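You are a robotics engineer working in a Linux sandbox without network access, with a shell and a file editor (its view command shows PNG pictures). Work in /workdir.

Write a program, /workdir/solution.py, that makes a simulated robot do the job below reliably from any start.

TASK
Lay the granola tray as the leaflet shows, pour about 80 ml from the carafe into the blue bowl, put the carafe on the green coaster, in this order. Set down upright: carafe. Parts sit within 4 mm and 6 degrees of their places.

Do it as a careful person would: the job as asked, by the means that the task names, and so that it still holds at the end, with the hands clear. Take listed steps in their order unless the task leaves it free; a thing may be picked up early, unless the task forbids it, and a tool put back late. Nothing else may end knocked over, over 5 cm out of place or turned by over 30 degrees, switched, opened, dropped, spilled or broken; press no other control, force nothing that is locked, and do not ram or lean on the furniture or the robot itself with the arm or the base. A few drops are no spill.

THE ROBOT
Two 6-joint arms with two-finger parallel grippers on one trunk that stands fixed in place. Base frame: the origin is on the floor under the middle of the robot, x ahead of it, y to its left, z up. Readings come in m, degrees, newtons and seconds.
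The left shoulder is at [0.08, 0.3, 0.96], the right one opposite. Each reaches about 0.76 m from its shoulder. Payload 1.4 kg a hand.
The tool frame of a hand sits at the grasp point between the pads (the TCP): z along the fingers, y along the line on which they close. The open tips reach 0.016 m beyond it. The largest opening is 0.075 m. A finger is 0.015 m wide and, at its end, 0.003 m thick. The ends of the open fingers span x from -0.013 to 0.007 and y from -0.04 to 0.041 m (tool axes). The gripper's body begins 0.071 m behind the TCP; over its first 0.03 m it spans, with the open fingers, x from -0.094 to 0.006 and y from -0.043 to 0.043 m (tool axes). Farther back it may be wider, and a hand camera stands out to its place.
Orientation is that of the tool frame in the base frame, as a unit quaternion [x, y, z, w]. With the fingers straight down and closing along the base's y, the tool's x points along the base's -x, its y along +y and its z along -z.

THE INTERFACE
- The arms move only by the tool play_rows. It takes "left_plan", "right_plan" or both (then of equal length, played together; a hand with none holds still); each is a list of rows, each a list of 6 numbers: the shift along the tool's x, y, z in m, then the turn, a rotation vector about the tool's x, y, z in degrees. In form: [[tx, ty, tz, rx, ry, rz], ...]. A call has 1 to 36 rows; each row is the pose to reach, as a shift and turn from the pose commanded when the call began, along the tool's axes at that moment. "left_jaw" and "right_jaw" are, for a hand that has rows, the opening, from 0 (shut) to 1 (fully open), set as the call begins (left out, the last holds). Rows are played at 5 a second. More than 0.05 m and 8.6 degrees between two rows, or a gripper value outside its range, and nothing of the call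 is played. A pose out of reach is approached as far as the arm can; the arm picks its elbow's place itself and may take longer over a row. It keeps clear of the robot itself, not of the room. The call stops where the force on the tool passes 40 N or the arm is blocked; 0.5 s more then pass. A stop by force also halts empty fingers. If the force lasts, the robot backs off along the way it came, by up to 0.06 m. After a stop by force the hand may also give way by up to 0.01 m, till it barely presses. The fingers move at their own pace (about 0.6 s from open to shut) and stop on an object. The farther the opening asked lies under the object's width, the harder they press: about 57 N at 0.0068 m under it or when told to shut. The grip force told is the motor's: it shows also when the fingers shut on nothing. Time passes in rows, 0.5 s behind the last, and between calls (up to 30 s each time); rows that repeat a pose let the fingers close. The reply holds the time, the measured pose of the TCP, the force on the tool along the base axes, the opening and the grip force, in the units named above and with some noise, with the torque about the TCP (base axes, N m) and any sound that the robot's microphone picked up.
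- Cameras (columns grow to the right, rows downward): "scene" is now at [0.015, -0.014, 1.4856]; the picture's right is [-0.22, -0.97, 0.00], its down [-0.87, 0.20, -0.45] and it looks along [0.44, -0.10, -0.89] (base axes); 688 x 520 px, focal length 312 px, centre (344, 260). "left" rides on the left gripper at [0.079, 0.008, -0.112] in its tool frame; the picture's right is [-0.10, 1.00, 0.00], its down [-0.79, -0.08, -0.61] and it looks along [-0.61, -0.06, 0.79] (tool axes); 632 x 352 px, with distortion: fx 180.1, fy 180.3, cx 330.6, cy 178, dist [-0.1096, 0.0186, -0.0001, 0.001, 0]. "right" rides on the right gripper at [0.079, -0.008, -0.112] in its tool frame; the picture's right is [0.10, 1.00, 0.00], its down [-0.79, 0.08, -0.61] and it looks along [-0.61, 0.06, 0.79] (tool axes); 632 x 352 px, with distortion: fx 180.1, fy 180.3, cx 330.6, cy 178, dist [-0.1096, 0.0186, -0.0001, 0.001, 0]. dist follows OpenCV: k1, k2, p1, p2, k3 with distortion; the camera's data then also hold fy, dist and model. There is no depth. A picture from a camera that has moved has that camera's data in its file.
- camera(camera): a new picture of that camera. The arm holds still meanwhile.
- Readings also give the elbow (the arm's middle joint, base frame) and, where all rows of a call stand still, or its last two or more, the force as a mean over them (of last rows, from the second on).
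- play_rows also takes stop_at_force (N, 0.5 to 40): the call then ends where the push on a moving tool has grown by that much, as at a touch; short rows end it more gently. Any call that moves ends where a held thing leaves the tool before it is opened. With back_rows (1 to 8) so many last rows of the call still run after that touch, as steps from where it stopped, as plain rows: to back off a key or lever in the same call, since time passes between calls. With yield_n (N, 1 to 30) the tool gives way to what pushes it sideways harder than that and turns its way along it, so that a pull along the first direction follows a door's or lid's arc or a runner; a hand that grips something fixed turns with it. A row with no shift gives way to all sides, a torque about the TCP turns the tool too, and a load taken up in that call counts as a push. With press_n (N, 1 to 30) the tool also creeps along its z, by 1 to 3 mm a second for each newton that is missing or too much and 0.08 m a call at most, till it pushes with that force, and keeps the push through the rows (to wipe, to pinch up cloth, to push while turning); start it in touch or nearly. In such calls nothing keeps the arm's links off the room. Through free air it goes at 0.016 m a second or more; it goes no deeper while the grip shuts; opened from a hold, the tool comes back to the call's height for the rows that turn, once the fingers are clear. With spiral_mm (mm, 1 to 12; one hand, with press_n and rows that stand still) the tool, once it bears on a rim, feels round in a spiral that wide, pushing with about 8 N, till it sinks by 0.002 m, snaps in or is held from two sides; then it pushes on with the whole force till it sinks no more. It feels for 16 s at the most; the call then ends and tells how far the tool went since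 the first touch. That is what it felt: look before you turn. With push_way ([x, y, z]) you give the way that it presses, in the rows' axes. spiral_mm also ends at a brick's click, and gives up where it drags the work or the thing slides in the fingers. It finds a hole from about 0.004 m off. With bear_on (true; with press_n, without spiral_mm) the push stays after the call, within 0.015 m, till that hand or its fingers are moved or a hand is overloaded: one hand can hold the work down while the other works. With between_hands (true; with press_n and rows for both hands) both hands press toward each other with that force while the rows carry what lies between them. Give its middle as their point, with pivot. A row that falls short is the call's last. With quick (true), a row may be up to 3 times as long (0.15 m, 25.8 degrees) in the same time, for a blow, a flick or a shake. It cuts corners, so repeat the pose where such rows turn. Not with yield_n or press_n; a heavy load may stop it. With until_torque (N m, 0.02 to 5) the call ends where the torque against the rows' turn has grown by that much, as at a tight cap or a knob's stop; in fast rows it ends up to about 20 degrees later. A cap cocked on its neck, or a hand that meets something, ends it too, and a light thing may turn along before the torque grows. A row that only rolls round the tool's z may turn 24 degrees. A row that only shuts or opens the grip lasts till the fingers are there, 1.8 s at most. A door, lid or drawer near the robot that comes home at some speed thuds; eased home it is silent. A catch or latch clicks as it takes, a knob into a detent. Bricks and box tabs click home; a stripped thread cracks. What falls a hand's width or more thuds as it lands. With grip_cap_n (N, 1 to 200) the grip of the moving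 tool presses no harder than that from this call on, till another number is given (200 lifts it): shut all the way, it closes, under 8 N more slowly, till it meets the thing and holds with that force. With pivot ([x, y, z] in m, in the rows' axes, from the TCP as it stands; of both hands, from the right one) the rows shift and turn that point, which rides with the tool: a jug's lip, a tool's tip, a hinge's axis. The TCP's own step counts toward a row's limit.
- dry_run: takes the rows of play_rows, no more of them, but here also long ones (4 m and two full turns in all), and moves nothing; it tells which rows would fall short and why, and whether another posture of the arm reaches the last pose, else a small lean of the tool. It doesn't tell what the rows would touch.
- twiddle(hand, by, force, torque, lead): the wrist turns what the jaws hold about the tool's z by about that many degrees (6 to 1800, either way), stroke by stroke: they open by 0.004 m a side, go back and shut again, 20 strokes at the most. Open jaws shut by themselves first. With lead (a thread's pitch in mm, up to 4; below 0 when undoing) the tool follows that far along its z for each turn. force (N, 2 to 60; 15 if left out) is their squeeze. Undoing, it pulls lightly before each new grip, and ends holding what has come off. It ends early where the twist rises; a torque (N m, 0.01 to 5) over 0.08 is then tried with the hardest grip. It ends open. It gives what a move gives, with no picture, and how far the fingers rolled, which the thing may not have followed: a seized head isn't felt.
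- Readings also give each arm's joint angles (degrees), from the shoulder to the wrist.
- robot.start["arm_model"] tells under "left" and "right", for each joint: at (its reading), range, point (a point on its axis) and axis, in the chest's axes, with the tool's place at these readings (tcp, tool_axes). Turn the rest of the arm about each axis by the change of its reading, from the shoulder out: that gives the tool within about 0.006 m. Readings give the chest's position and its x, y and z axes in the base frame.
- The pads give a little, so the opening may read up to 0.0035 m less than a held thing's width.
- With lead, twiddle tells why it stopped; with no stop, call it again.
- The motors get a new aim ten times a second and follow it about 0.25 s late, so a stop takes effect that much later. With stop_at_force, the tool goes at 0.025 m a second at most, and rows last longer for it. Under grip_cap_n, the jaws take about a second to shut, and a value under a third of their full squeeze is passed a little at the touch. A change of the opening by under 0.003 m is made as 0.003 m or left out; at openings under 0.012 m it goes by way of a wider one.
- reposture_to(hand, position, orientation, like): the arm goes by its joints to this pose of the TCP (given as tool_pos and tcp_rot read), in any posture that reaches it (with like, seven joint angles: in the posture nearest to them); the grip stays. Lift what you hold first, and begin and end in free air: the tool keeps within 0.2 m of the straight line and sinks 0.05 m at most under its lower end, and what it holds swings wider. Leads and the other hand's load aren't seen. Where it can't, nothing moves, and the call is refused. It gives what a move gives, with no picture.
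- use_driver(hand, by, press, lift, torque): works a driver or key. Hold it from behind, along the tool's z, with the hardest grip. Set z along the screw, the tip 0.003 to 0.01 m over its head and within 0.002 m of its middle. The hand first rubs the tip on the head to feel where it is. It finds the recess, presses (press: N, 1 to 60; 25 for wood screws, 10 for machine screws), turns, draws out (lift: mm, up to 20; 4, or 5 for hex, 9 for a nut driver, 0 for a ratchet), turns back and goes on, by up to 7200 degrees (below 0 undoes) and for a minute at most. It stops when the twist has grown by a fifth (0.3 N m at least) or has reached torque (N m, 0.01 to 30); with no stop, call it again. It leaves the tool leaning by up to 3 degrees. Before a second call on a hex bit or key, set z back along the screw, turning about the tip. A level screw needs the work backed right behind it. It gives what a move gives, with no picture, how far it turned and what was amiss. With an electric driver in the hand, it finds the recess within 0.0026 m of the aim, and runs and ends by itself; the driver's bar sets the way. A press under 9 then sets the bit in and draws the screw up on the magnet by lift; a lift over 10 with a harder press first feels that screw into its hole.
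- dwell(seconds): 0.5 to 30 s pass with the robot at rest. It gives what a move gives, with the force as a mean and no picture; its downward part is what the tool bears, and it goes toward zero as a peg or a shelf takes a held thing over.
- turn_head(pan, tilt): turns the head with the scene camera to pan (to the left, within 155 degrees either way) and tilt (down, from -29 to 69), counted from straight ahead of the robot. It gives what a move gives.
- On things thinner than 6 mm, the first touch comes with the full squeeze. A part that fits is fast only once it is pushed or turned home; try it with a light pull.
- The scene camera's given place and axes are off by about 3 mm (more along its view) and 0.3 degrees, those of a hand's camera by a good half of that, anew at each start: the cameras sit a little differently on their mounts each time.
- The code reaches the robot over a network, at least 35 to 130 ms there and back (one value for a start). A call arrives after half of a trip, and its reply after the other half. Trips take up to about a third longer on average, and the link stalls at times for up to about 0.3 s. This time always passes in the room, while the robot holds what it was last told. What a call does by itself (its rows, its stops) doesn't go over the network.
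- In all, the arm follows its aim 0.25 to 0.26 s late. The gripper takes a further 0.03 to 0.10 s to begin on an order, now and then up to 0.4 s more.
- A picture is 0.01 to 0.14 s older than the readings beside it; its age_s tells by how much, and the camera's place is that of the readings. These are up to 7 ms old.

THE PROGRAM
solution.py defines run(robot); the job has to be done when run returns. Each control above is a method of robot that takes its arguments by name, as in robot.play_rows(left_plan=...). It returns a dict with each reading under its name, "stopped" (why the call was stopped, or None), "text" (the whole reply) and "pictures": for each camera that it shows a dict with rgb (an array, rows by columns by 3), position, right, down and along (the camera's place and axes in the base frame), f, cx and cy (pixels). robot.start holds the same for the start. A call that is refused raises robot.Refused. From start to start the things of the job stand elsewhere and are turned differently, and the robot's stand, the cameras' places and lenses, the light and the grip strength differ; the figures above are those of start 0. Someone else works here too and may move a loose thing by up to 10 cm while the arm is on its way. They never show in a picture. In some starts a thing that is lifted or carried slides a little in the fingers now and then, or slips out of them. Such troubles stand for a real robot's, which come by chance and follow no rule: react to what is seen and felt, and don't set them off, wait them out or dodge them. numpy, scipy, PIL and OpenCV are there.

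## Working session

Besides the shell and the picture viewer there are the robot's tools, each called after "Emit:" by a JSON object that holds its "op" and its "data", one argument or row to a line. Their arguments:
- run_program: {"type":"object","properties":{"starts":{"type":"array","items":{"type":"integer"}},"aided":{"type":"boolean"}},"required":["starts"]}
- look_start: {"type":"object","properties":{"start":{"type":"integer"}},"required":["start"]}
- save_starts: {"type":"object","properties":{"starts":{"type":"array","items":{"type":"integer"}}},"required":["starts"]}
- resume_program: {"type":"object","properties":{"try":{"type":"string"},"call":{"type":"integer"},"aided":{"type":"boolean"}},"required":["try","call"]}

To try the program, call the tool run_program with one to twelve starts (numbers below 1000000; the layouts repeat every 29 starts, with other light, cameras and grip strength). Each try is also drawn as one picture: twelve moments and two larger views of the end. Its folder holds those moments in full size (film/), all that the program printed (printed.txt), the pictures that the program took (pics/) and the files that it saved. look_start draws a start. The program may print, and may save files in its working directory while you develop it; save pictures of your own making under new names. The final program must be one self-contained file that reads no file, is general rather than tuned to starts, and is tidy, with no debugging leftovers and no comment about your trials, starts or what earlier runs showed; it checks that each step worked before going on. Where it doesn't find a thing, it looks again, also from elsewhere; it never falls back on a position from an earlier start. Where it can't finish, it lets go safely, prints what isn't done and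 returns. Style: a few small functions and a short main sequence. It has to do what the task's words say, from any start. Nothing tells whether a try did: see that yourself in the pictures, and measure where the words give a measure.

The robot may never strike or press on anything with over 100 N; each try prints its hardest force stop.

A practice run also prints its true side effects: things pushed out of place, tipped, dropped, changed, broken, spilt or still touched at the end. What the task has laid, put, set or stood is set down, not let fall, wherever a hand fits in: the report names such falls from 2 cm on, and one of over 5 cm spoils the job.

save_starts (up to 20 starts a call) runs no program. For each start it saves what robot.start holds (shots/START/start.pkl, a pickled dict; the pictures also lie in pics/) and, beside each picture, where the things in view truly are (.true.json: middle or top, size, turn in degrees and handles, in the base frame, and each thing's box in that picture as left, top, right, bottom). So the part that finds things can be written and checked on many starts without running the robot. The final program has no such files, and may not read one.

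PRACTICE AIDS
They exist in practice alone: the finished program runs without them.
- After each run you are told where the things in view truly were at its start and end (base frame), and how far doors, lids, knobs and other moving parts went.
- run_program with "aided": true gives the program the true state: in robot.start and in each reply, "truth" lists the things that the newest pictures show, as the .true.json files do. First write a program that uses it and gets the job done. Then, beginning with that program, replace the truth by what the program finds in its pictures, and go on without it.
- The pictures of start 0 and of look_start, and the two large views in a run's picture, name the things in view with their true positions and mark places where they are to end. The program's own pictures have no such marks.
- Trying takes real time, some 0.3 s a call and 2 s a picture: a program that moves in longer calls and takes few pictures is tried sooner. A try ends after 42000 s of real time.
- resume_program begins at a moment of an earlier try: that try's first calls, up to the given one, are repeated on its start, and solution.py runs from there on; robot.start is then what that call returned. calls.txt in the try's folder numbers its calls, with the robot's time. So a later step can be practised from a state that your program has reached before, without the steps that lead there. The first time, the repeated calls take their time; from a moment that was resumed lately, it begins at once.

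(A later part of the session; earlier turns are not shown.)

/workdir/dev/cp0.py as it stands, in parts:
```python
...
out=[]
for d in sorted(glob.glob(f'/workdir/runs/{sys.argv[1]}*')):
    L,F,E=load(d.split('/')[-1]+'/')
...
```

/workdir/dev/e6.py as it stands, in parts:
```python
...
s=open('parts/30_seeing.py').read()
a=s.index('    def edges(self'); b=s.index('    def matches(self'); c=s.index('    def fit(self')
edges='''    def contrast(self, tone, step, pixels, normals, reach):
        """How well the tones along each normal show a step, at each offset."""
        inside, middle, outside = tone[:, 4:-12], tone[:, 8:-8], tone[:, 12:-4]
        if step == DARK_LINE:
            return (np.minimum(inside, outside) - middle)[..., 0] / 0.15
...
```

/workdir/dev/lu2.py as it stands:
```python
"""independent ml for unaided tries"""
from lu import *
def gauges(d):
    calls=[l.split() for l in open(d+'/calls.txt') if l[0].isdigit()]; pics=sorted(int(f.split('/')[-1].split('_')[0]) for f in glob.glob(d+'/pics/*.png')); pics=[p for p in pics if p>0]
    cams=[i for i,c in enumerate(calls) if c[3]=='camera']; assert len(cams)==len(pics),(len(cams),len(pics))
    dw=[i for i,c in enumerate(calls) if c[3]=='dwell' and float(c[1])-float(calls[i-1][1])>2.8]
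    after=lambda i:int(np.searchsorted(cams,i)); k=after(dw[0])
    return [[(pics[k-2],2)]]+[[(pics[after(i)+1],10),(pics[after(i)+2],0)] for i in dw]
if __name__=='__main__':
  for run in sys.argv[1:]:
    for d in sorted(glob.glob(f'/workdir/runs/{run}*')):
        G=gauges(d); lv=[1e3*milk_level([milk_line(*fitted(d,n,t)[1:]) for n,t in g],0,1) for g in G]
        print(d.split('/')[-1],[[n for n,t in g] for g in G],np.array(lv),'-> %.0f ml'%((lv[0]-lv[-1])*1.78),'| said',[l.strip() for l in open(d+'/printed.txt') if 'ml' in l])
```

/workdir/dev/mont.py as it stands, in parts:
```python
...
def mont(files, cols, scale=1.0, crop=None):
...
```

```bash
cd /workdir/dev; cat us.py; python us.py <<'E'
121|535 -87 -93|475 16|546 -82|529 -196 -3|608 16|475 14|538 -65|536 -97|566 -81
122|479 -61 171|588 -12|482 -74|374 -46 -98|575 -145|588 -12|478 -92|499 -69|467 -63
123|386 -91 -89|319 7|400 -87|390 -199 1|452 18|319 6|418 -84|387 -103|388 -69
124|475 33 -94|417 137|487 40|468 -75 -4|550 136|418 135|478 58|477 24|507 38
125|403 -115 -99|355 -6|416 -109|386 -221 -9|488 -19|355 -6|434 -113|404 -126|409 -92
126|488 -22 -86|416 73|501 -15|497 -130 4|548 89|416 73|520 -13|492 -30|490 3
127|533 -101 -87|462 -4|543 -93|540 -208 3|595 11|461 -5|533 -113|563 -93|532 -78
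128|420 -74 -176|516 -3|428 -86|312 -83 -86|533 -135|516 -3
129|483 34 -156|549 134|495 27|386 -11 -66|610 14|550 134|500 9|472 29|504 44
130|444 69 9|356 -12|437 80|550 86 100|326 119|357 -12|420 67|455 72|433 98
E
python lu2.py 041; cat pz.py pm.py
```

```text
"""errors (mm) from reported end positions: start | tray x y yaw | coaster x y | bowl | spoon x y yaw | pot | carafe | clusters..."""
import sys; from sol import *
for line in sys.stdin:
    if not line.strip(): continue
    p=[[float(v) for v in x.split()] for x in line.split('|')]; s,tr,co,bo,sp,po,ca,*cl=p
    yaw=rad(tr[2])
    if co:
        y2=np.arctan2(co[1]-tr[1],co[0]-tr[0])-np.arctan2(-65,-100); d=(y2-yaw+np.pi)%(2*np.pi)-np.pi; yaw+=np.clip(.55*d,-rad(.5),rad(.5))
    T=shift(tr[0]*MM,tr[1]*MM)@spin(Z,yaw); e=lambda q,P:norm((T@P)[:2,3]/MM-q[:2])
    print(int(s[0]),'bowl %.1f spoon %.1f/%.0fdeg pot %.1f carafe %.1f clusters'%(e(bo,BOWL_PLACE),e(sp,SPOON_PLACE),(sp[2]-deg(yaw)-90+180)%360-180,e(po,POT_PLACE),e(ca,COASTER)),['%.1f'%min(e(c,P) for P in CLUSTER_PLACES) for c in cl])
121 bowl 1.3 spoon 1.3/-0deg pot 1.5 carafe 2.2 clusters ['0.9', '1.3', '1.8']
122 bowl 1.1 spoon 2.4/1deg pot 0.2 carafe 0.3 clusters ['2.3', '3.3', '1.7']
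123 bowl 3.1 spoon 1.8/-0deg pot 0.5 carafe 1.6 clusters ['0.6', '1.8', '1.1']
124 bowl 1.9 spoon 0.5/-0deg pot 0.3 carafe 2.4 clusters ['2.3', '2.2', '1.2']
125 bowl 2.0 spoon 0.6/0deg pot 0.7 carafe 0.3 clusters ['1.6', '0.6', '0.7']
126 bowl 1.5 spoon 1.4/-0deg pot 1.6 carafe 0.1 clusters ['1.2', '3.0', '2.4']
127 bowl 2.1 spoon 1.4/-0deg pot 0.5 carafe 1.7 clusters ['3.0', '1.3', '2.0']
128 bowl 1.3 spoon 2.0/0deg pot 0.8 carafe 0.5 clusters []
129 bowl 2.3 spoon 2.4/0deg pot 1.5 carafe 1.7 clusters ['1.9', '2.3', '2.9']
130 bowl 0.9 spoon 0.8/1deg pot 0.6 carafe 1.3 clusters ['1.0', '1.1', '1.2']
041_start121 [[494], [502, 504], [511, 513]] [76. 40. 29.] -> 84 ml | said ['81 ml poured']
041_start122 [[552], [560, 562], [569, 571]] [79.5 45.  34. ] -> 81 ml | said ['80 ml poured']
041_start123 [[440], [448, 450], [457, 460]] [81.5 50.5 38. ] -> 77 ml | said ['80 ml poured']
041_start124 [[608], [616, 618], [625, 627]] [80.5 46.  38. ] -> 76 ml | said ['81 ml poured']
041_start125 [[370], [377, 379], [387, 389]] [70.5 35.5 25.5] -> 80 ml | said ['81 ml poured']
041_start126 [[478], [486, 488], [497, 500]] [77.5 89.5 30. ] -> 85 ml | said ['80 ml poured']
041_start127 [[508], [516, 518], [525, 527]] [80.5 45.5 35.5] -> 80 ml | said ['83 ml poured']
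041_start128 [[363], [370, 372], [380, 382]] [66.5 30.5 21. ] -> 81 ml | said ['79 ml poured']
041_start129 [[902], [909, 911], [919, 921]] [71.  35.  24.5] -> 83 ml | said ['81 ml poured']
041_start130 [[468], [476, 478], [485, 487]] [82. 44. 41.] -> 73 ml | said ['80 ml poured']
"""pz.py RUN n n n: a try's own hand pictures, middle part, upright and enlarged"""
import sys,glob,cv2,util as U
d=glob.glob(f'/workdir/runs/{sys.argv[1]}')[0]; ims=[]
for n in sys.argv[2:]:
    f=glob.glob(f'{d}/pics/{int(n):03d}_*.png')[0]; im=cv2.rotate(cv2.imread(f),cv2.ROTATE_180)[70:330,226:376]
    im=cv2.resize(im,None,fx=2.4,fy=2.4,interpolation=cv2.INTER_CUBIC); cv2.putText(im,f.split('/')[-1],(5,20),0,.6,(0,0,255),2); ims.append(im)
cv2.imwrite('/workdir/dev/a.png',U.mont(ims,min(5,len(ims)),1))
"""pm.py RUN n n n: montage of a try's own pictures"""
import sys,glob,cv2,util as U
d=glob.glob(f'/workdir/runs/{sys.argv[1]}')[0]; ims=[]
for n in sys.argv[2:]:
    f=glob.glob(f'{d}/pics/{int(n):03d}_*.png')[0]; im=cv2.imread(f)
    if 'scene' in f: im=im[110:400,90:610]
    im=cv2.resize(im,(632,352)); cv2.putText(im,f.split('/')[-1],(5,20),0,.6,(0,0,255),2); ims.append(im)
cv2.imwrite('/workdir/dev/a.png',U.mont(ims,3 if len(ims)>4 else 2,.9 if len(ims)>4 else 1))
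```

View /workdir/runs/041_start129/film.png

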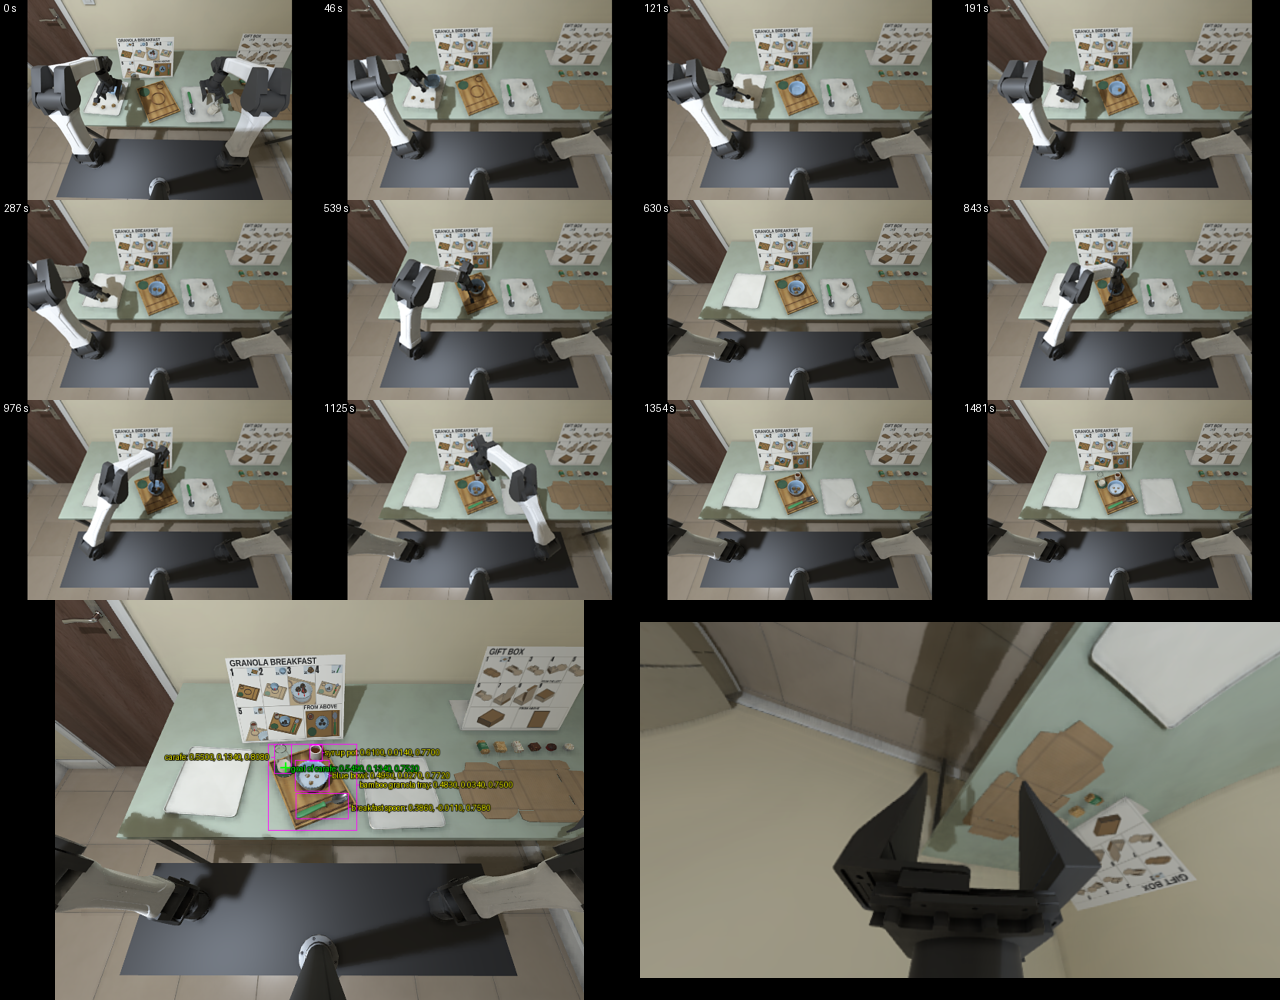

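```bash
cd /workdir/dev; cat > fin.py <<'E'
"""fin.py RUN [pre]: for each try the last close picture of the tray (or the last one before the pour)"""
import sys,glob,cv2,json,numpy as np,util as U
from lu2 import gauges
ims=[]
for d in sorted(glob.glob(f'/workdir/runs/{sys.argv[1]}*')):
    fs=sorted(glob.glob(d+'/pics/*.png'),key=lambda f:int(f.split('/')[-1].split('_')[0]))
    if len(sys.argv)>2:
        n=gauges(d)[0][0][0]; k=max(i for i,f in enumerate(fs) if 'scene' in f and int(f.split('/')[-1].split('_')[0])<n); f=fs[k-1]
    else: f=[f for f in fs if 'scene' not in f][-1]
    im=cv2.rotate(cv2.imread(f),cv2.ROTATE_180)[20:320,130:470]; im=cv2.resize(im,None,fx=1.45,fy=1.45,interpolation=cv2.INTER_CUBIC)
    cv2.putText(im,d.split('start')[-1]+' '+f.split('/')[-1],(5,20),0,.6,(0,0,255),2); ims.append(im)
cv2.imwrite('/workdir/dev/'+('b' if len(sys.argv)>2 else 'a')+'.png',U.mont(ims,4,1))
E
python fin.py 041; python fin.py 041 pre
```

```text
(no output)
```

View /workdir/dev/a.png

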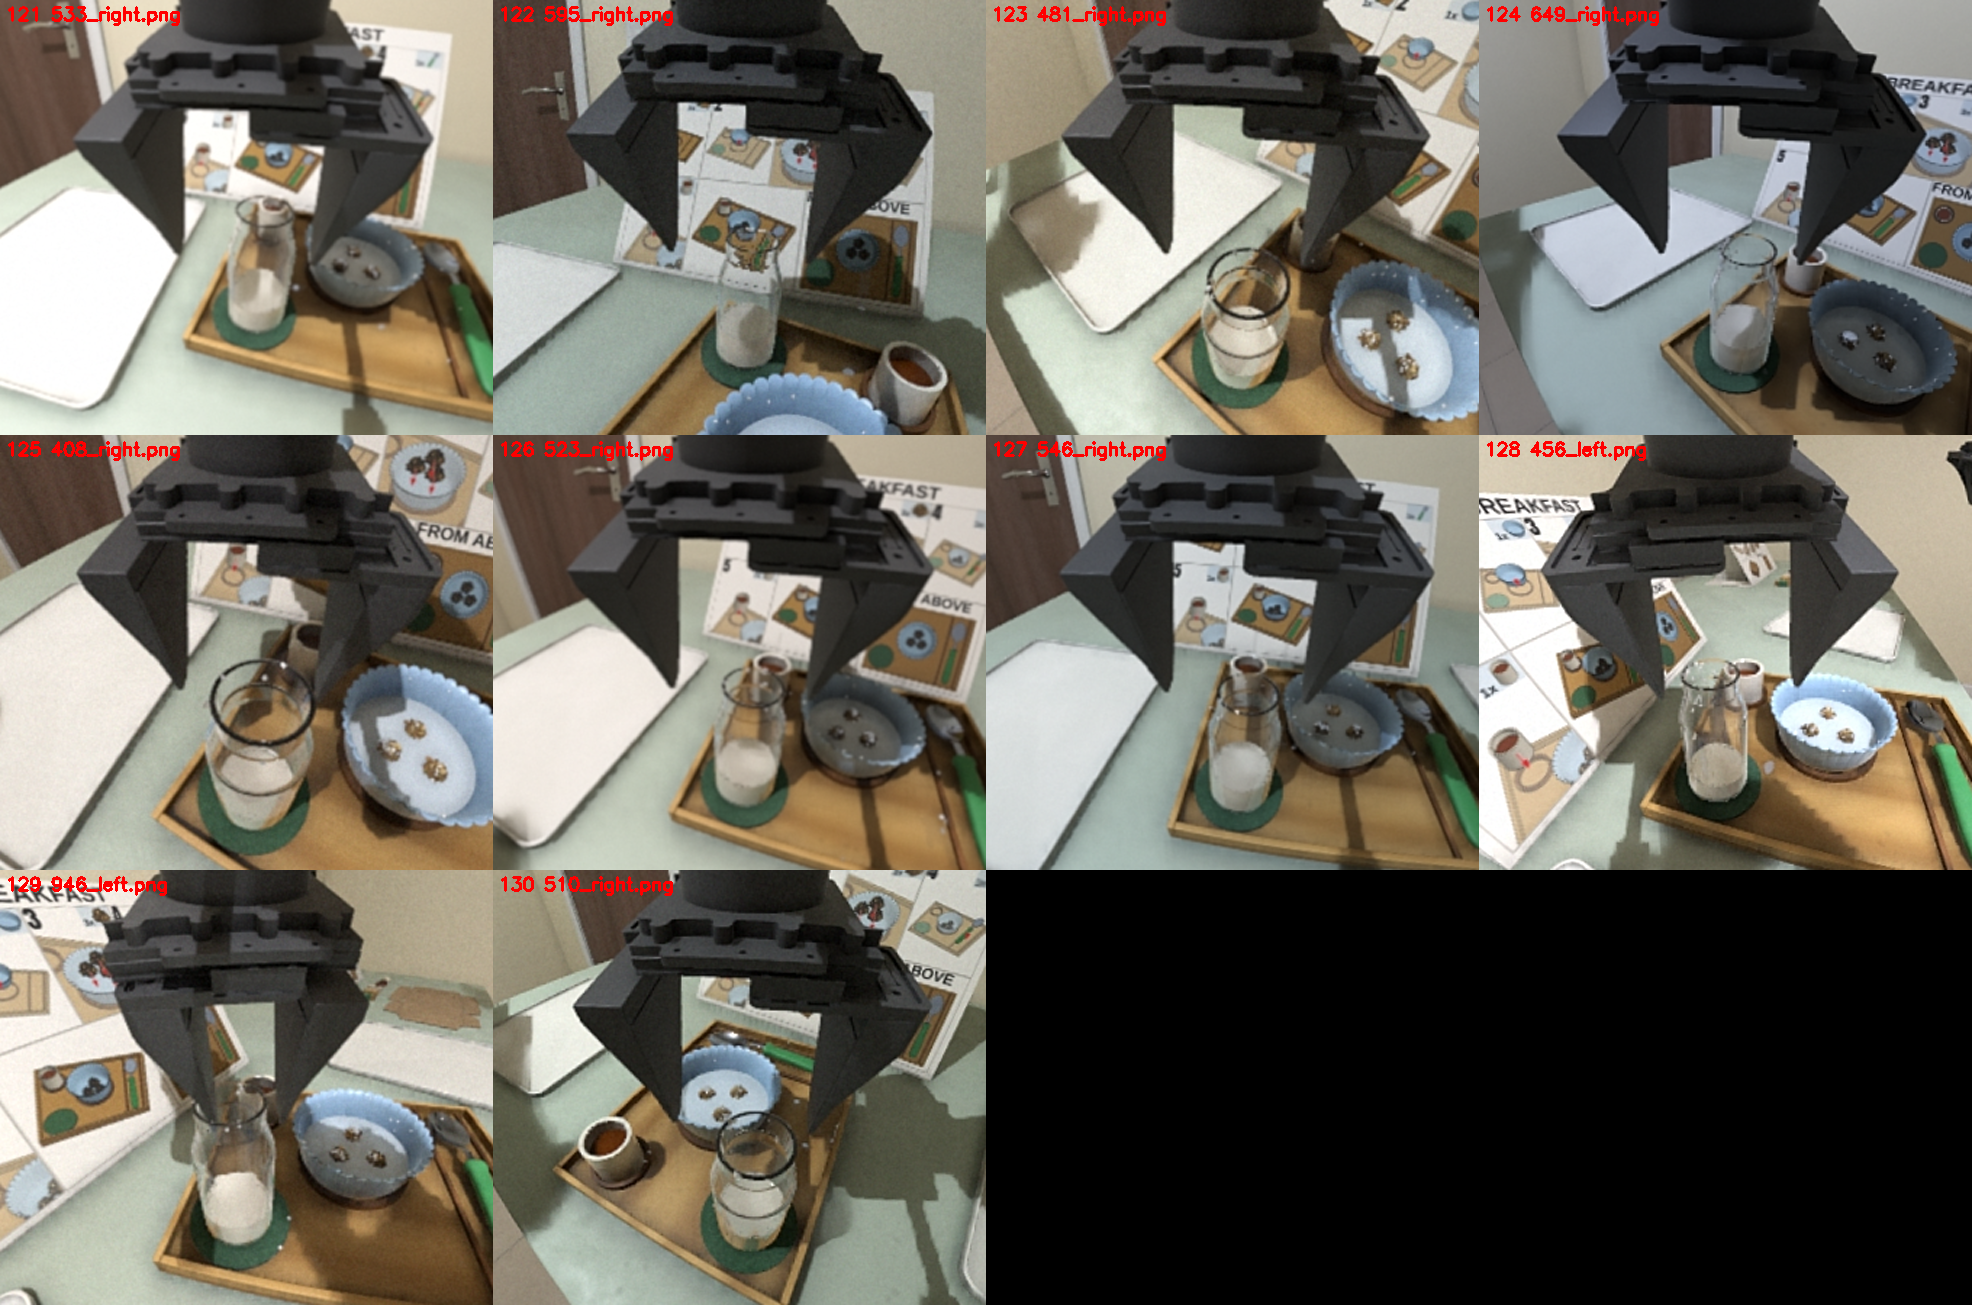

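View /workdir/dev/b.png

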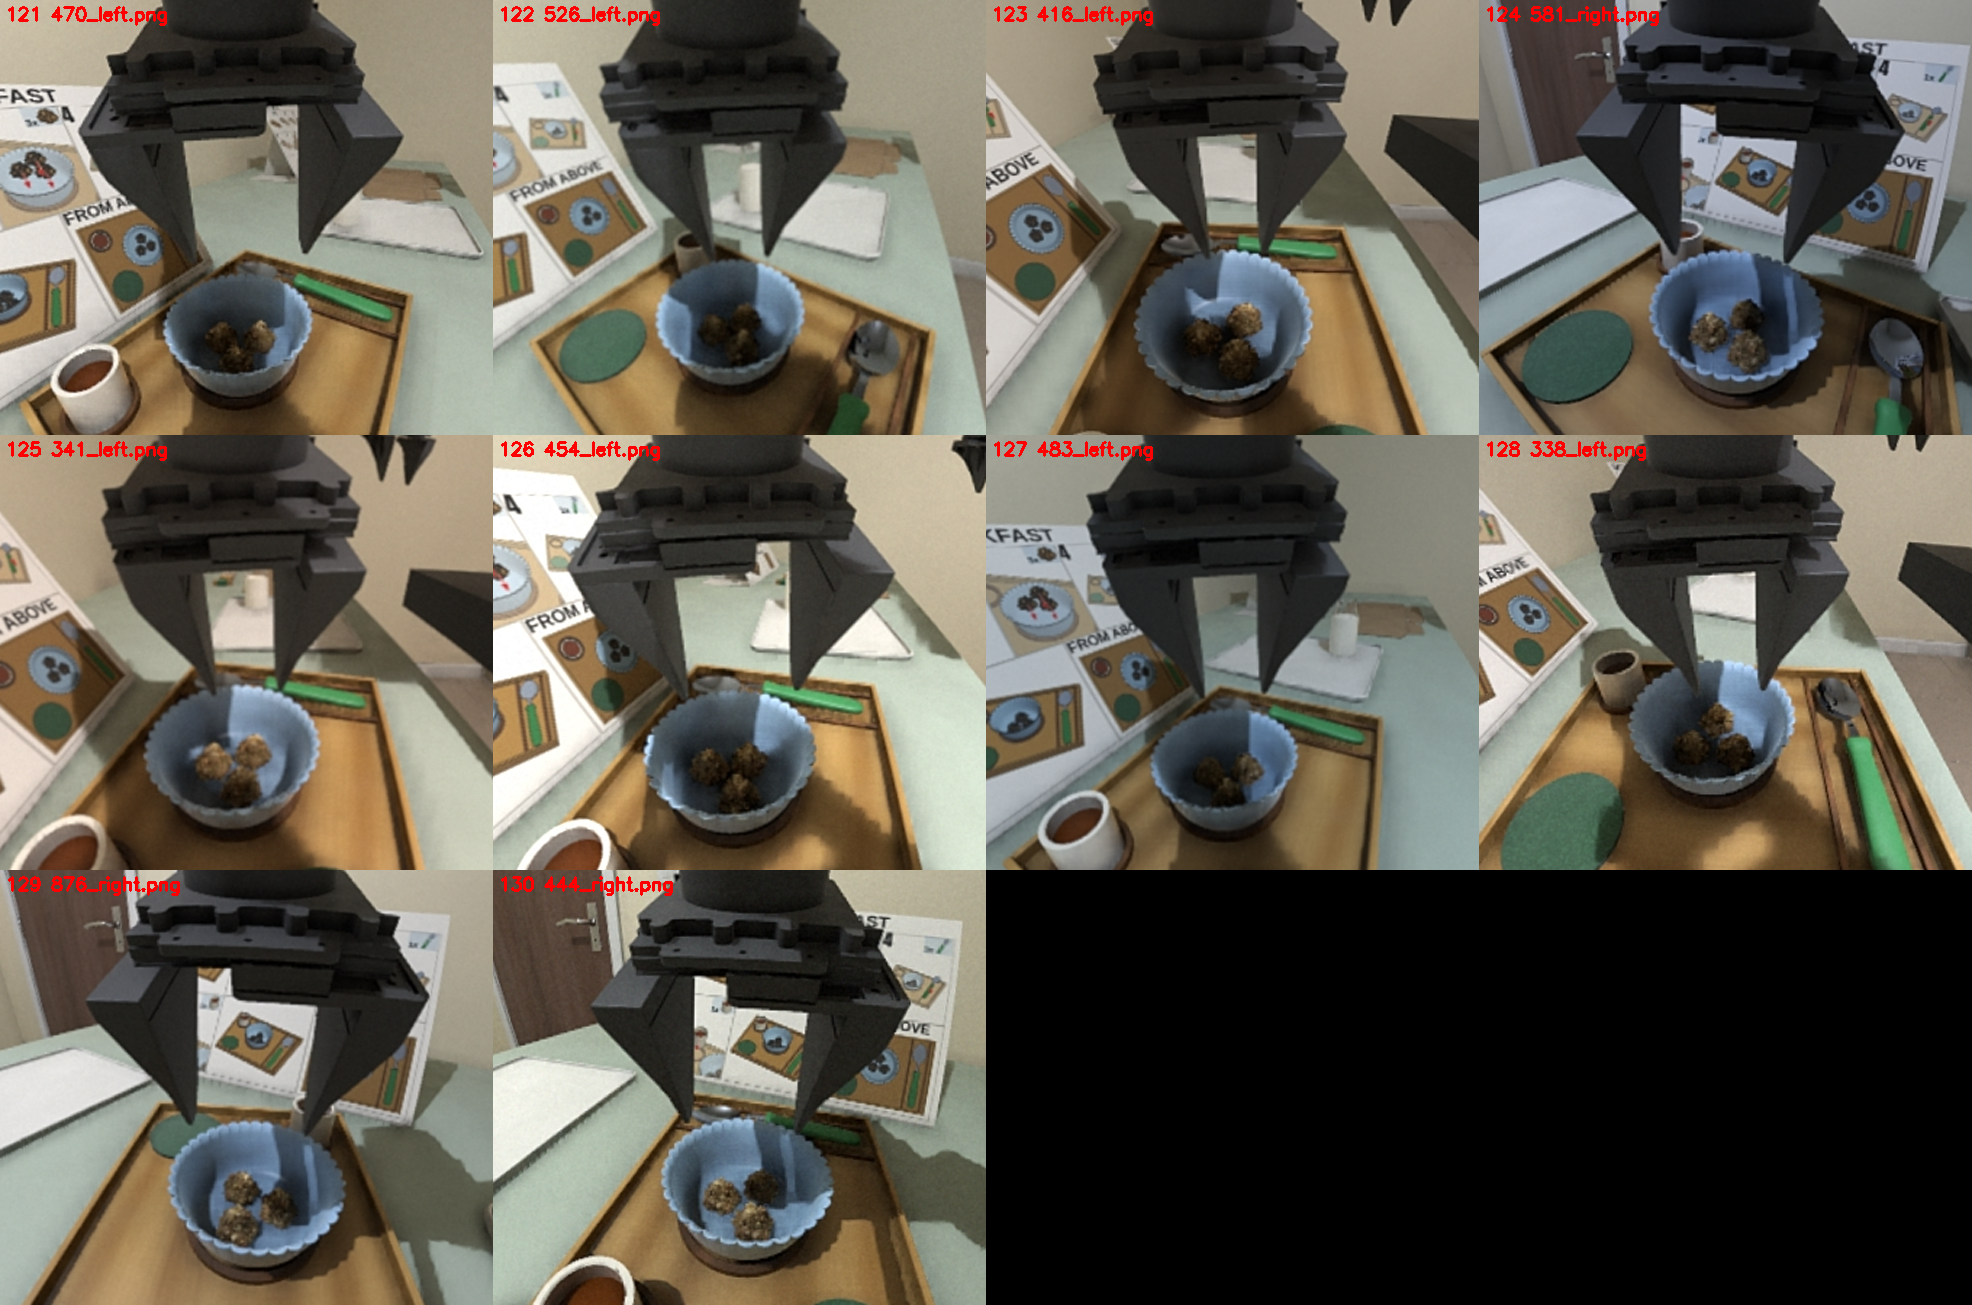

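```bash
cd /workdir/dev; cat > spn.py <<'E'
"""spn.py RUN: for each try, the spoon in the picture that shows most of it after it was laid"""
import sys,glob,cv2,numpy as np,util as U
from lu2 import gauges
ims=[]; num=lambda f:int(f.split('/')[-1].split('_')[0])
for d in sorted(glob.glob(f'/workdir/runs/{sys.argv[1]}*')):
    fs=sorted(glob.glob(d+'/pics/*.png'),key=num); n=gauges(d)[0][0][0]; best=[]
    for f in [f for f in fs if 'scene' not in f and n-45<num(f)<n-15 or 'scene' not in f and num(f)>n]:
        im=cv2.rotate(cv2.imread(f),cv2.ROTATE_180); h=cv2.cvtColor(im,cv2.COLOR_BGR2HSV)
        m=((h[...,0]>50)&(h[...,0]<80)&(h[...,1]>120)&(h[...,2]>50)).astype(np.uint8); k,l,s,c=cv2.connectedComponentsWithStats(m)
        for i in range(1,k):
            if s[i,4]>150:
                p=np.argwhere(l==i); w=np.sqrt(np.linalg.eigvalsh(np.cov(p.T)))
                if w[1]>3.2*w[0] and 90<c[i][1]<290: best.append((s[i,4],f,im,c[i]))
    _,f,im,c=max(best,key=lambda b:b[0]); im=cv2.resize(cv2.getRectSubPix(im,(220,200),tuple(c)),None,fx=2.2,fy=2.2,interpolation=cv2.INTER_CUBIC)
    im=(255*(im/255)**.75).astype(np.uint8); cv2.putText(im,d.split('start')[-1]+' '+f.split('/')[-1],(5,20),0,.6,(0,0,255),2); ims.append(im)
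cv2.imwrite('/workdir/dev/a.png',U.mont(ims,4,1))
E
python spn.py 041; cp full.txt ../solution.py
```

```text
(no output)
```

View /workdir/dev/a.png

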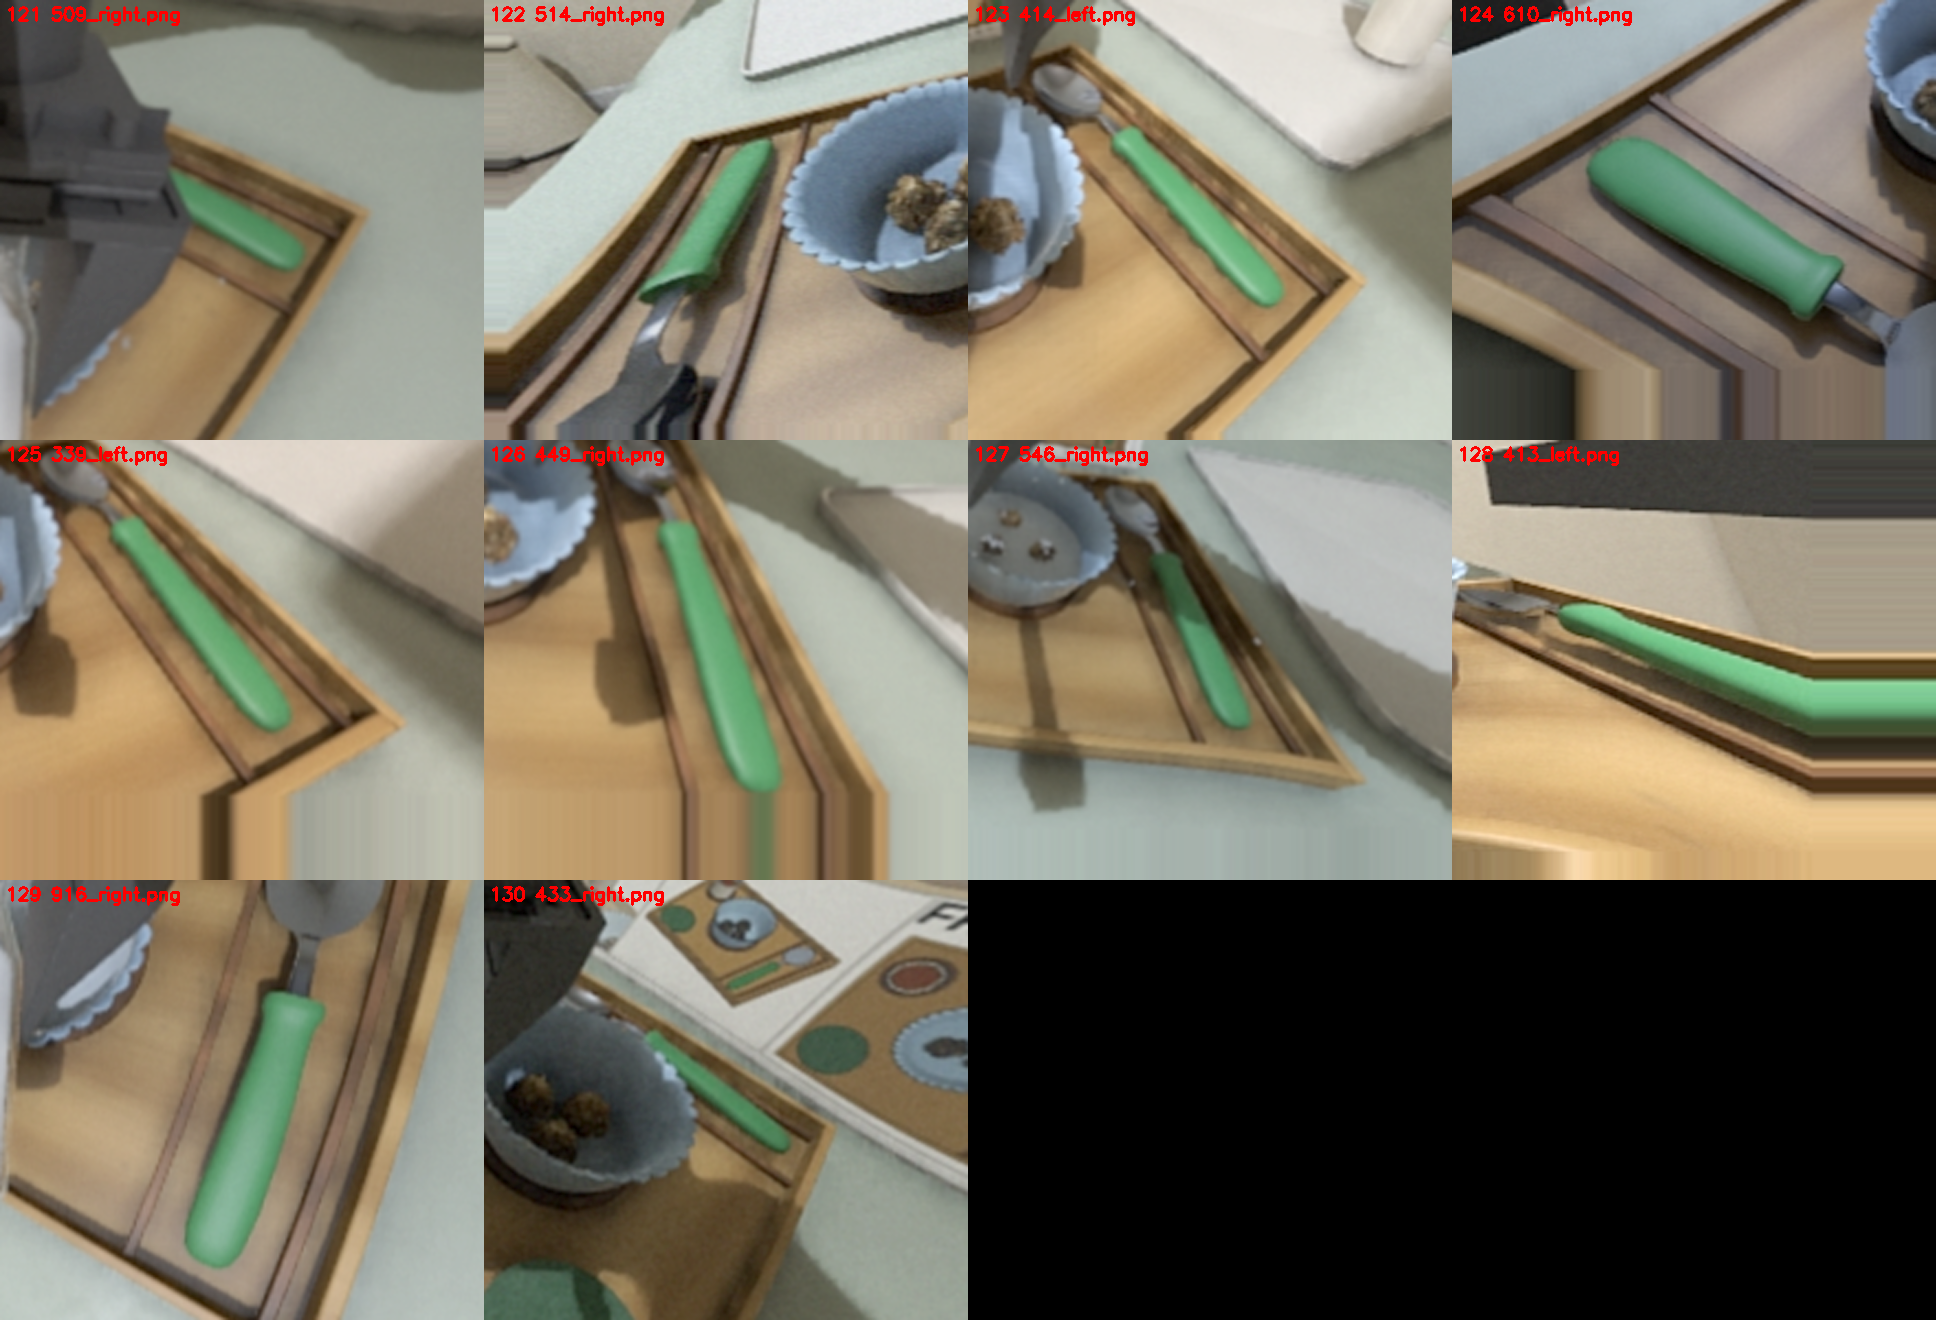

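Emit:
{"op": "run_program", "data": {
  "starts": [129,130,124,128],
  "aided": true
}}

```text
start 129: the program ran to its end; ended at 622 s after 340 calls; force stops 0; side effects: none; picture: runs/042_start129/film.png
truly, at the start (base frame, m): blue bowl middle [0.556, 0.354, 0.768], turned -94.0 degrees; breakfast spoon middle [0.453, -0.221, 0.754], turned -177.0 degrees; syrup pot middle [0.528, -0.333, 0.766], turned 93.0 degrees; large granola cluster middle [0.43, 0.478, 0.755], turned -94.0 degrees; large granola cluster middle [0.406, 0.41, 0.755], turned -44.0 degrees; large granola cluster middle [0.42, 0.339, 0.755], turned 6.0 degrees; bamboo granola tray middle [0.475, 0.026, 0.75], turned -157.0 degrees; carafe middle [0.384, -0.355, 0.8], turned 93.0 degrees; green coaster top [0.541, 0.125, 0.752], turned 23.0 degrees; breakfast fittings tray middle [0.456, -0.296, 0.745], turned 93.0 degrees; breakfast parts tray middle [0.5, 0.403, 0.745], turned -94.0 degrees; breakfast leaflet middle [0.79, 0.115, 0.873], turned -87.0 degrees
truly, at the end (base frame, m): blue bowl middle [0.485, 0.019, 0.772], turned -138.0 degrees; breakfast spoon middle [0.376, -0.019, 0.758], turned -65.0 degrees; syrup pot middle [0.601, 0.007, 0.77], turned 175.0 degrees; large granola cluster middle [0.496, 0.034, 0.763], turned -132.0 degrees; large granola cluster middle [0.465, 0.02, 0.763], turned -121.0 degrees; large granola cluster middle [0.491, 0.001, 0.763], turned -129.0 degrees; bamboo granola tray middle [0.475, 0.026, 0.75], turned -157.0 degrees; carafe middle [0.542, 0.127, 0.808], turned 176.0 degrees; green coaster top [0.541, 0.125, 0.752], turned 23.0 degrees
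levels 0.0685 0.0335 81.72921348314607
levels 0.0685 0.022 85.88519270819941
83 ml poured

start 130: the program ran to its end; ended at 788 s after 434 calls; force stops 0; side effects: none; picture: runs/042_start130/film.png
truly, at the start (base frame, m): blue bowl middle [0.506, 0.397, 0.768], turned -81.0 degrees; breakfast spoon middle [0.595, -0.343, 0.754], turned 84.0 degrees; syrup pot middle [0.474, -0.401, 0.766], turned -6.0 degrees; large granola cluster middle [0.356, 0.489, 0.755], turned -81.0 degrees; large granola cluster middle [0.347, 0.417, 0.755], turned -31.0 degrees; large granola cluster middle [0.377, 0.352, 0.755], turned 19.0 degrees; bamboo granola tray middle [0.444, 0.069, 0.75], turned 9.0 degrees; carafe middle [0.474, -0.255, 0.8], turned -6.0 degrees; green coaster top [0.356, -0.012, 0.752], turned -171.0 degrees; breakfast fittings tray middle [0.521, -0.335, 0.745], turned -6.0 degrees; breakfast parts tray middle [0.44, 0.432, 0.745], turned -81.0 degrees; breakfast leaflet middle [0.738, 0.1, 0.873], turned -87.0 degrees; granola bar middle [0.61, -0.67, 0.748], turned -87.0 degrees
truly, at the end (base frame, m): blue bowl middle [0.436, 0.079, 0.772], turned 175.0 degrees; breakfast spoon middle [0.55, 0.085, 0.758], turned 99.0 degrees; syrup pot middle [0.327, 0.118, 0.77], turned -167.0 degrees; large granola cluster middle [0.454, 0.073, 0.763], turned 158.0 degrees; large granola cluster middle [0.421, 0.067, 0.763], turned -88.0 degrees; large granola cluster middle [0.432, 0.099, 0.763], turned -142.0 degrees; bamboo granola tray middle [0.444, 0.069, 0.75], turned 9.0 degrees; carafe middle [0.355, -0.011, 0.808], turned 33.0 degrees; green coaster top [0.356, -0.012, 0.752], turned -171.0 degrees; breakfast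 parts tray middle [0.441, 0.433, 0.745], turned -81.0 degrees
levels 0.0795 0.042 77.40942843185148
levels 0.0795 0.0345 80.45168539325843
80 ml poured

start 124: the program ran to its end; ended at 809 s after 459 calls; force stops 0; side effects: none; picture: runs/042_start124/film.png
truly, at the start (base frame, m): blue bowl middle [0.554, 0.354, 0.768], turned -91.0 degrees; breakfast spoon middle [0.522, -0.255, 0.754], turned -172.0 degrees; syrup pot middle [0.606, -0.36, 0.766], turned 98.0 degrees; large granola cluster middle [0.42, 0.47, 0.755], turned -91.0 degrees; large granola cluster middle [0.4, 0.4, 0.755], turned -41.0 degrees; large granola cluster middle [0.419, 0.331, 0.755], turned 9.0 degrees; bamboo granola tray middle [0.474, 0.033, 0.75], turned -93.0 degrees; carafe middle [0.464, -0.394, 0.8], turned 98.0 degrees; green coaster top [0.415, 0.137, 0.752], turned 87.0 degrees; breakfast fittings tray middle [0.531, -0.329, 0.745], turned 98.0 degrees; breakfast parts tray middle [0.494, 0.4, 0.745], turned -91.0 degrees; breakfast leaflet middle [0.768, 0.09, 0.873], turned -87.0 degrees
truly, at the end (base frame, m): blue bowl middle [0.488, 0.039, 0.772], turned -140.0 degrees; breakfast spoon middle [0.468, -0.075, 0.758], turned -4.0 degrees; syrup pot middle [0.55, 0.135, 0.77], turned 157.0 degrees; large granola cluster middle [0.478, 0.056, 0.763], turned 135.0 degrees; large granola cluster middle [0.506, 0.035, 0.763], turned -103.0 degrees; large granola cluster middle [0.475, 0.019, 0.763], turned -161.0 degrees; bamboo granola tray middle [0.475, 0.033, 0.75], turned -94.0 degrees; carafe middle [0.417, 0.137, 0.808], turned -126.0 degrees; green coaster top [0.416, 0.137, 0.752], turned 86.0 degrees
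the cluster is not where it was; looking again
levels 0.0795 0.044 77.40942843185148
levels 0.0795 0.034 81.21690278456278
81 ml poured

start 128: the program ran to its end; ended at 679 s after 388 calls; force stops 0; side effects: none; picture: runs/042_start128/film.png
truly, at the start (base frame, m): blue bowl middle [0.511, 0.19, 0.768], turned -94.0 degrees; breakfast spoon middle [0.34, -0.461, 0.754], turned -104.0 degrees; syrup pot middle [0.469, -0.421, 0.766], turned 166.0 degrees; large granola cluster middle [0.383, 0.312, 0.755], turned -94.0 degrees; large granola cluster middle [0.359, 0.244, 0.755], turned -44.0 degrees; large granola cluster middle [0.375, 0.174, 0.755], turned 6.0 degrees; bamboo granola tray middle [0.42, -0.074, 0.75], turned -176.0 degrees; carafe middle [0.447, -0.566, 0.8], turned 166.0 degrees; green coaster top [0.516, -0.003, 0.752], turned 4.0 degrees; breakfast parts tray middle [0.454, 0.238, 0.745], turned -94.0 degrees; breakfast fittings tray middle [0.413, -0.479, 0.745], turned 166.0 degrees; breakfast leaflet middle [0.742, -0.073, 0.873], turned -85.0 degrees
truly, at the end (base frame, m): blue bowl middle [0.428, -0.086, 0.772], turned -107.0 degrees; breakfast spoon middle [0.311, -0.084, 0.758], turned -86.0 degrees; syrup pot middle [0.534, -0.135, 0.77], turned -170.0 degrees; large granola cluster middle [0.411, -0.077, 0.763], turned -45.0 degrees; large granola cluster middle [0.443, -0.077, 0.763], turned -80.0 degrees; large granola cluster middle [0.43, -0.106, 0.763], turned 7.0 degrees; bamboo granola tray middle [0.42, -0.074, 0.75], turned -176.0 degrees; carafe middle [0.515, -0.003, 0.808], turned -142.0 degrees; green coaster top [0.516, -0.003, 0.752], turned 4.0 degrees; breakfast fittings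 tray middle [0.413, -0.479, 0.745], turned 166.0 degrees
levels 0.0655 0.0315 82.95530043966781
levels 0.0655 0.0205 87.6989741084514
80 ml poured
```

```bash
cd /workdir/dev; cp final.py ../solution.py; cat score.py | head -30; python score.py 042; python - <<'E'
import glob
for s in ('129','130','124'):
    d='/workdir/runs/041_start'+s
    fs=sorted(glob.glob(d+'/pics/*.png'),key=lambda f:int(f.split('/')[-1].split('_')[0]))
    print(s,' '.join(f.split('/')[-1][:-4].replace('_left','l').replace('_right','r').replace('_scene','S') for f in fs))
E
```

```text
"""true errors of the laid parts, from the last truth in the log"""
from an import *
PL={'bowl':[BOWL_PLACE],'cluster':CLUSTER_PLACES,'spoon':[SPOON_PLACE],'syrup':[POT_PLACE],'carafe':[COASTER]}
def state(L,upto=None):
    out={}; T0=None
    for i,(n,k,r) in enumerate(L[:upto]):
        tr=r.get('truth') or []
        for t in tr:
            if 'bamboo' in t['name']: T0=shift(*t['centre'][:2],.74)@spin(Z,rad(t['yaw']))
        for t in tr:
            for nm,ps in PL.items():
                if nm in t['name'] and 'centre' in t and T0 is not None:
                    c=(inv(T0)@[*t['centre'],1])[:3]; j=int(np.argmin([norm(c[:2]-p[:2,3]) for p in ps])); e=(c-ps[j][:3,3])*1e3
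                    if nm=='cluster' and norm(e[:2])>16: continue
                    out[nm,j]=(e,(t['yaw']-deg(heading(T0@ps[j]))+180)%360-180,t['tilt'],i)
    return out
def line(o): return ' '.join('%s(%.0f,%.0f)%s%s%s'%(n[:2],*e[:2],'y%.0f'%y if n=='spoon' else '','t%.0f'%t if t>2 else '','!' if norm(e[:2])>3.3 else '') for (n,j),(e,y,t,i) in sorted(o.items()))
if __name__=='__main__':
  for run in sys.argv[1:]:
    for d in sorted(glob.glob(f'/workdir/runs/{run}*'),key=lambda d:int(d.split('start')[-1])):
        L,F,E=load(d.split('/')[-1]+'/'); print(d.split('/')[-1],len(L),line(state(L)),'| picks',''.join(r[0][0].upper()+r[1][:2]+' ' for c,n,r in E if n=='pick'))
        for c,n,r in E:
            if n in('TROUBLE pick','TROUBLE set_down','TROUBLE pour','TROUBLE survey','TROUBLE let_go'): print('     ',c,n[8:],r[:110])
        for c,n,r in E:
            if n=='pour':
                i=[i for i,x in enumerate(L) if i>c and x[0]=='dwell' and x[1]['seconds']==3]
                for i in i[:1]:
                    f=[f for f in F if f['call']>i][0]; held=[g for g in F if g['call']<i and g['name']=='carafe'][-1]; s=int(r[0]=='right')
                    P=f['tools'][s]@inv(held['tools'][s])@held['pose']; print('      pour at',i,'believed %.1f'%deg(slant(P)),'true',[t['tilt'] for t in L[f['call']][2]['truth'] if t['name']=='carafe'],'at45 %.1f/%.0f'%err(L,held)[2:],'before',line({k:v for k,v in state(L,c).items() if k[0]=='cluster'}))
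042_start124 460 bo(-1,1) ca(0,-0) cl(2,-1) cl(-0,-1) cl(3,-1) sp(0,1)y0 sy(1,-0) | picks Lbo Lcl Lcl Lcl Lcl Rsp Lsp Rpo Lpo Rca 
      98 pick the cluster is not where it was
      pour at 419 believed 77.1 true [77] at45 44.6/45 before cl(2,-2) cl(-0,-1) cl(3,-1)
042_start128 389 bo(-1,1) ca(0,1) cl(-2,1) cl(0,2) cl(-2,0) sp(1,2)y0 sy(-1,1) | picks Lbo Lcl Lcl Rcl Rsp Rsp Rpo Rca 
      pour at 351 believed 82.5 true [82] at45 44.1/44 before cl(-2,1) cl(0,2) cl(-2,0)
042_start129 341 bo(-0,-2) ca(-1,-2) cl(1,-2) cl(1,-1) cl(1,-1) sp(1,3)y2 sy(-1,-1) | picks Lbo Lcl Lcl Lcl Rsp Rpo Rca 
      pour at 303 believed 81.1 true [81] at45 44.8/45 before cl(1,-2) cl(1,-1) cl(1,-1)
042_start130 435 bo(-0,-1) ca(-0,-0) cl(-1,-0) cl(-0,-1) cl(-0,0) sp(-1,-1)y0 sy(0,-1) | picks Lbo Lcl Lcl Lcl Rsp Lsp Lsp Rpo Rca 
      pour at 391 believed 77.2 true [78] at45 44.7/45 before cl(-1,-0) cl(-0,-1) cl(-1,0)
129 000S 000l 000r 005S 008S 011l 013l 016l 020l 026l 029l 033l 035l 038l 040l 046l 051l 059l 062l 066S 070l 077l 084l 090l 092l 096l 098l 102l 106l 115l 117l 121S 124l 130l 139l 141l 148l 152l 157l 164l 169l 172l 174l 176l 178l 182l 187l 189l 193S 196l 201l 207l 210l 212l 215l 217l 220l 223l 230l 232l 235S 237r 239r 241r 245r 248r 251r 253r 262l 267r 273r 279r 284r 287r 289r 291r 295r 298r 308r 310r 313S 316r 319r 322r 324r 326r 328r 331r 336r 338r 343r 345r 348S 351l 355l 359l 361l 363l 365l 368l 374l 378l 385l 387l 391S 394l 398l 401l 403l 405l 407l 409l 415l 418l 423l 425l 428S 431r 434r 437r 439r 448l 452r 455r 461r 467r 469r 471r 473r 478r 480r 486r 488r 491S 494l 502l 506l 508l 510l 512l 514l 518l 522l 527l 529l 532S 535l 539l 543l 546l 548l 550l 552l 559l 565l 571l 573l 576S 579l 582l 585l 587l 589l 591l 593l 596l 601l 610l 612l 615S 618l 621l 624l 626l 628l 630l 632l 635l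 640l 646l 648l 651l 653l 656r 658r 661S 664r 668r 672r 674r 676r 679r 681r 685r 687r 693r 696r 699S 702r 706r 711r 715r 717r 719r 721r 727r 730r 738r 741r 744S 747l 751l 756l 758l 760l 762l 764l 767l 770l 777l 779l 782S 785l 788l 793l 797l 799l 801l 803l 807l 813l 818l 820l 822l 824l 828r 830r 833S 836l 840l 844l 846l 848l 850l 852l 856l 859l 864l 866l 868l 870l 873r 876r 879S 882r 886r 892r 896r 898r 899r 902r 904r 907r 909r 911r 913r 916r 919r 921r 923r 925r 928r 935r 944l 946l
130 000S 000l 000r 005S 008S 011l 013l 016l 020l 026l 030l 035l 038l 042l 044l 047l 049l 059l 062l 066S 070l 074l 081l 090l 092l 096l 098l 101l 104l 111l 114l 117S 120l 126l 134l 136l 138l 142l 144l 147l 149l 155l 157l 161S 164l 168l 176l 181l 184l 187l 189l 193l 198l 205l 207l 209l 211l 215r 217r 219r 222r 224r 227S 231r 236r 242r 248r 250r 254r 256r 259r 261r 268r 271r 274S 277l 282l 287l 292l 294l 296l 298l 302l 305l 313l 315l 318S 321l 324l 327l 329l 331l 333l 335l 342l 344l 347l 354l 356l 360S 363r 369S 372r 377S 380r 385S 387S 389S 391r 393r 395r 398r 402r 406r 408r 411r 414r 416r 421r 425r 431r 433r 436l 438l 441r 444r 447S 450r 454r 460r 462r 464r 465r 468r 470r 474r 476r 478r 480r 483r 485r 487r 489r 491r 493r 495r 501r 508r 510r
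124 000S 000l 000r 005S 008S 011l 013l 016l 020l 027l 032l 035l 038l 041l 043l 048l 051l 059l 061l 065S 069l 077l 088l 094l 096l 100l 102l 106l 108l 115l 117l 121S 124l 130l 141l 147l 149l 153l 155l 158l 161l 168l 170l 174S 179l 182l 185l 190l 193l 195l 197l 201l 206l 214l 217l 220S 223l 228l 236l 241l 243l 250l 253l 260l 266l 271l 278l 281l 286l 293l 298l 300l 302l 304l 308l 310l 316l 318l 320l 323l 326r 328r 330r 332r 335r 338S 341r 344r 351r 356r 359r 362r 364r 370r 373r 382r 384r 387S 391l 395l 399l 402l 404l 408l 410l 415l 419l 427l 429l 433S 436r 440r 443r 448r 450r 454r 456r 463r 466r 472r 474r 477S 480l 485l 490l 494l 496l 498l 500l 505l 507l 513l 515l 517l 519l 522r 525r 528S 532l 536l 542l 550l 552l 554l 556l 561l 563l 569l 571l 573l 575l 578r 581r 584S 587r 593r 599r 601r 603r 604r 608r 610r 614r 616r 618r 620r 623r 625r 627r 629r 631r 633r 637r 647r 649r
```

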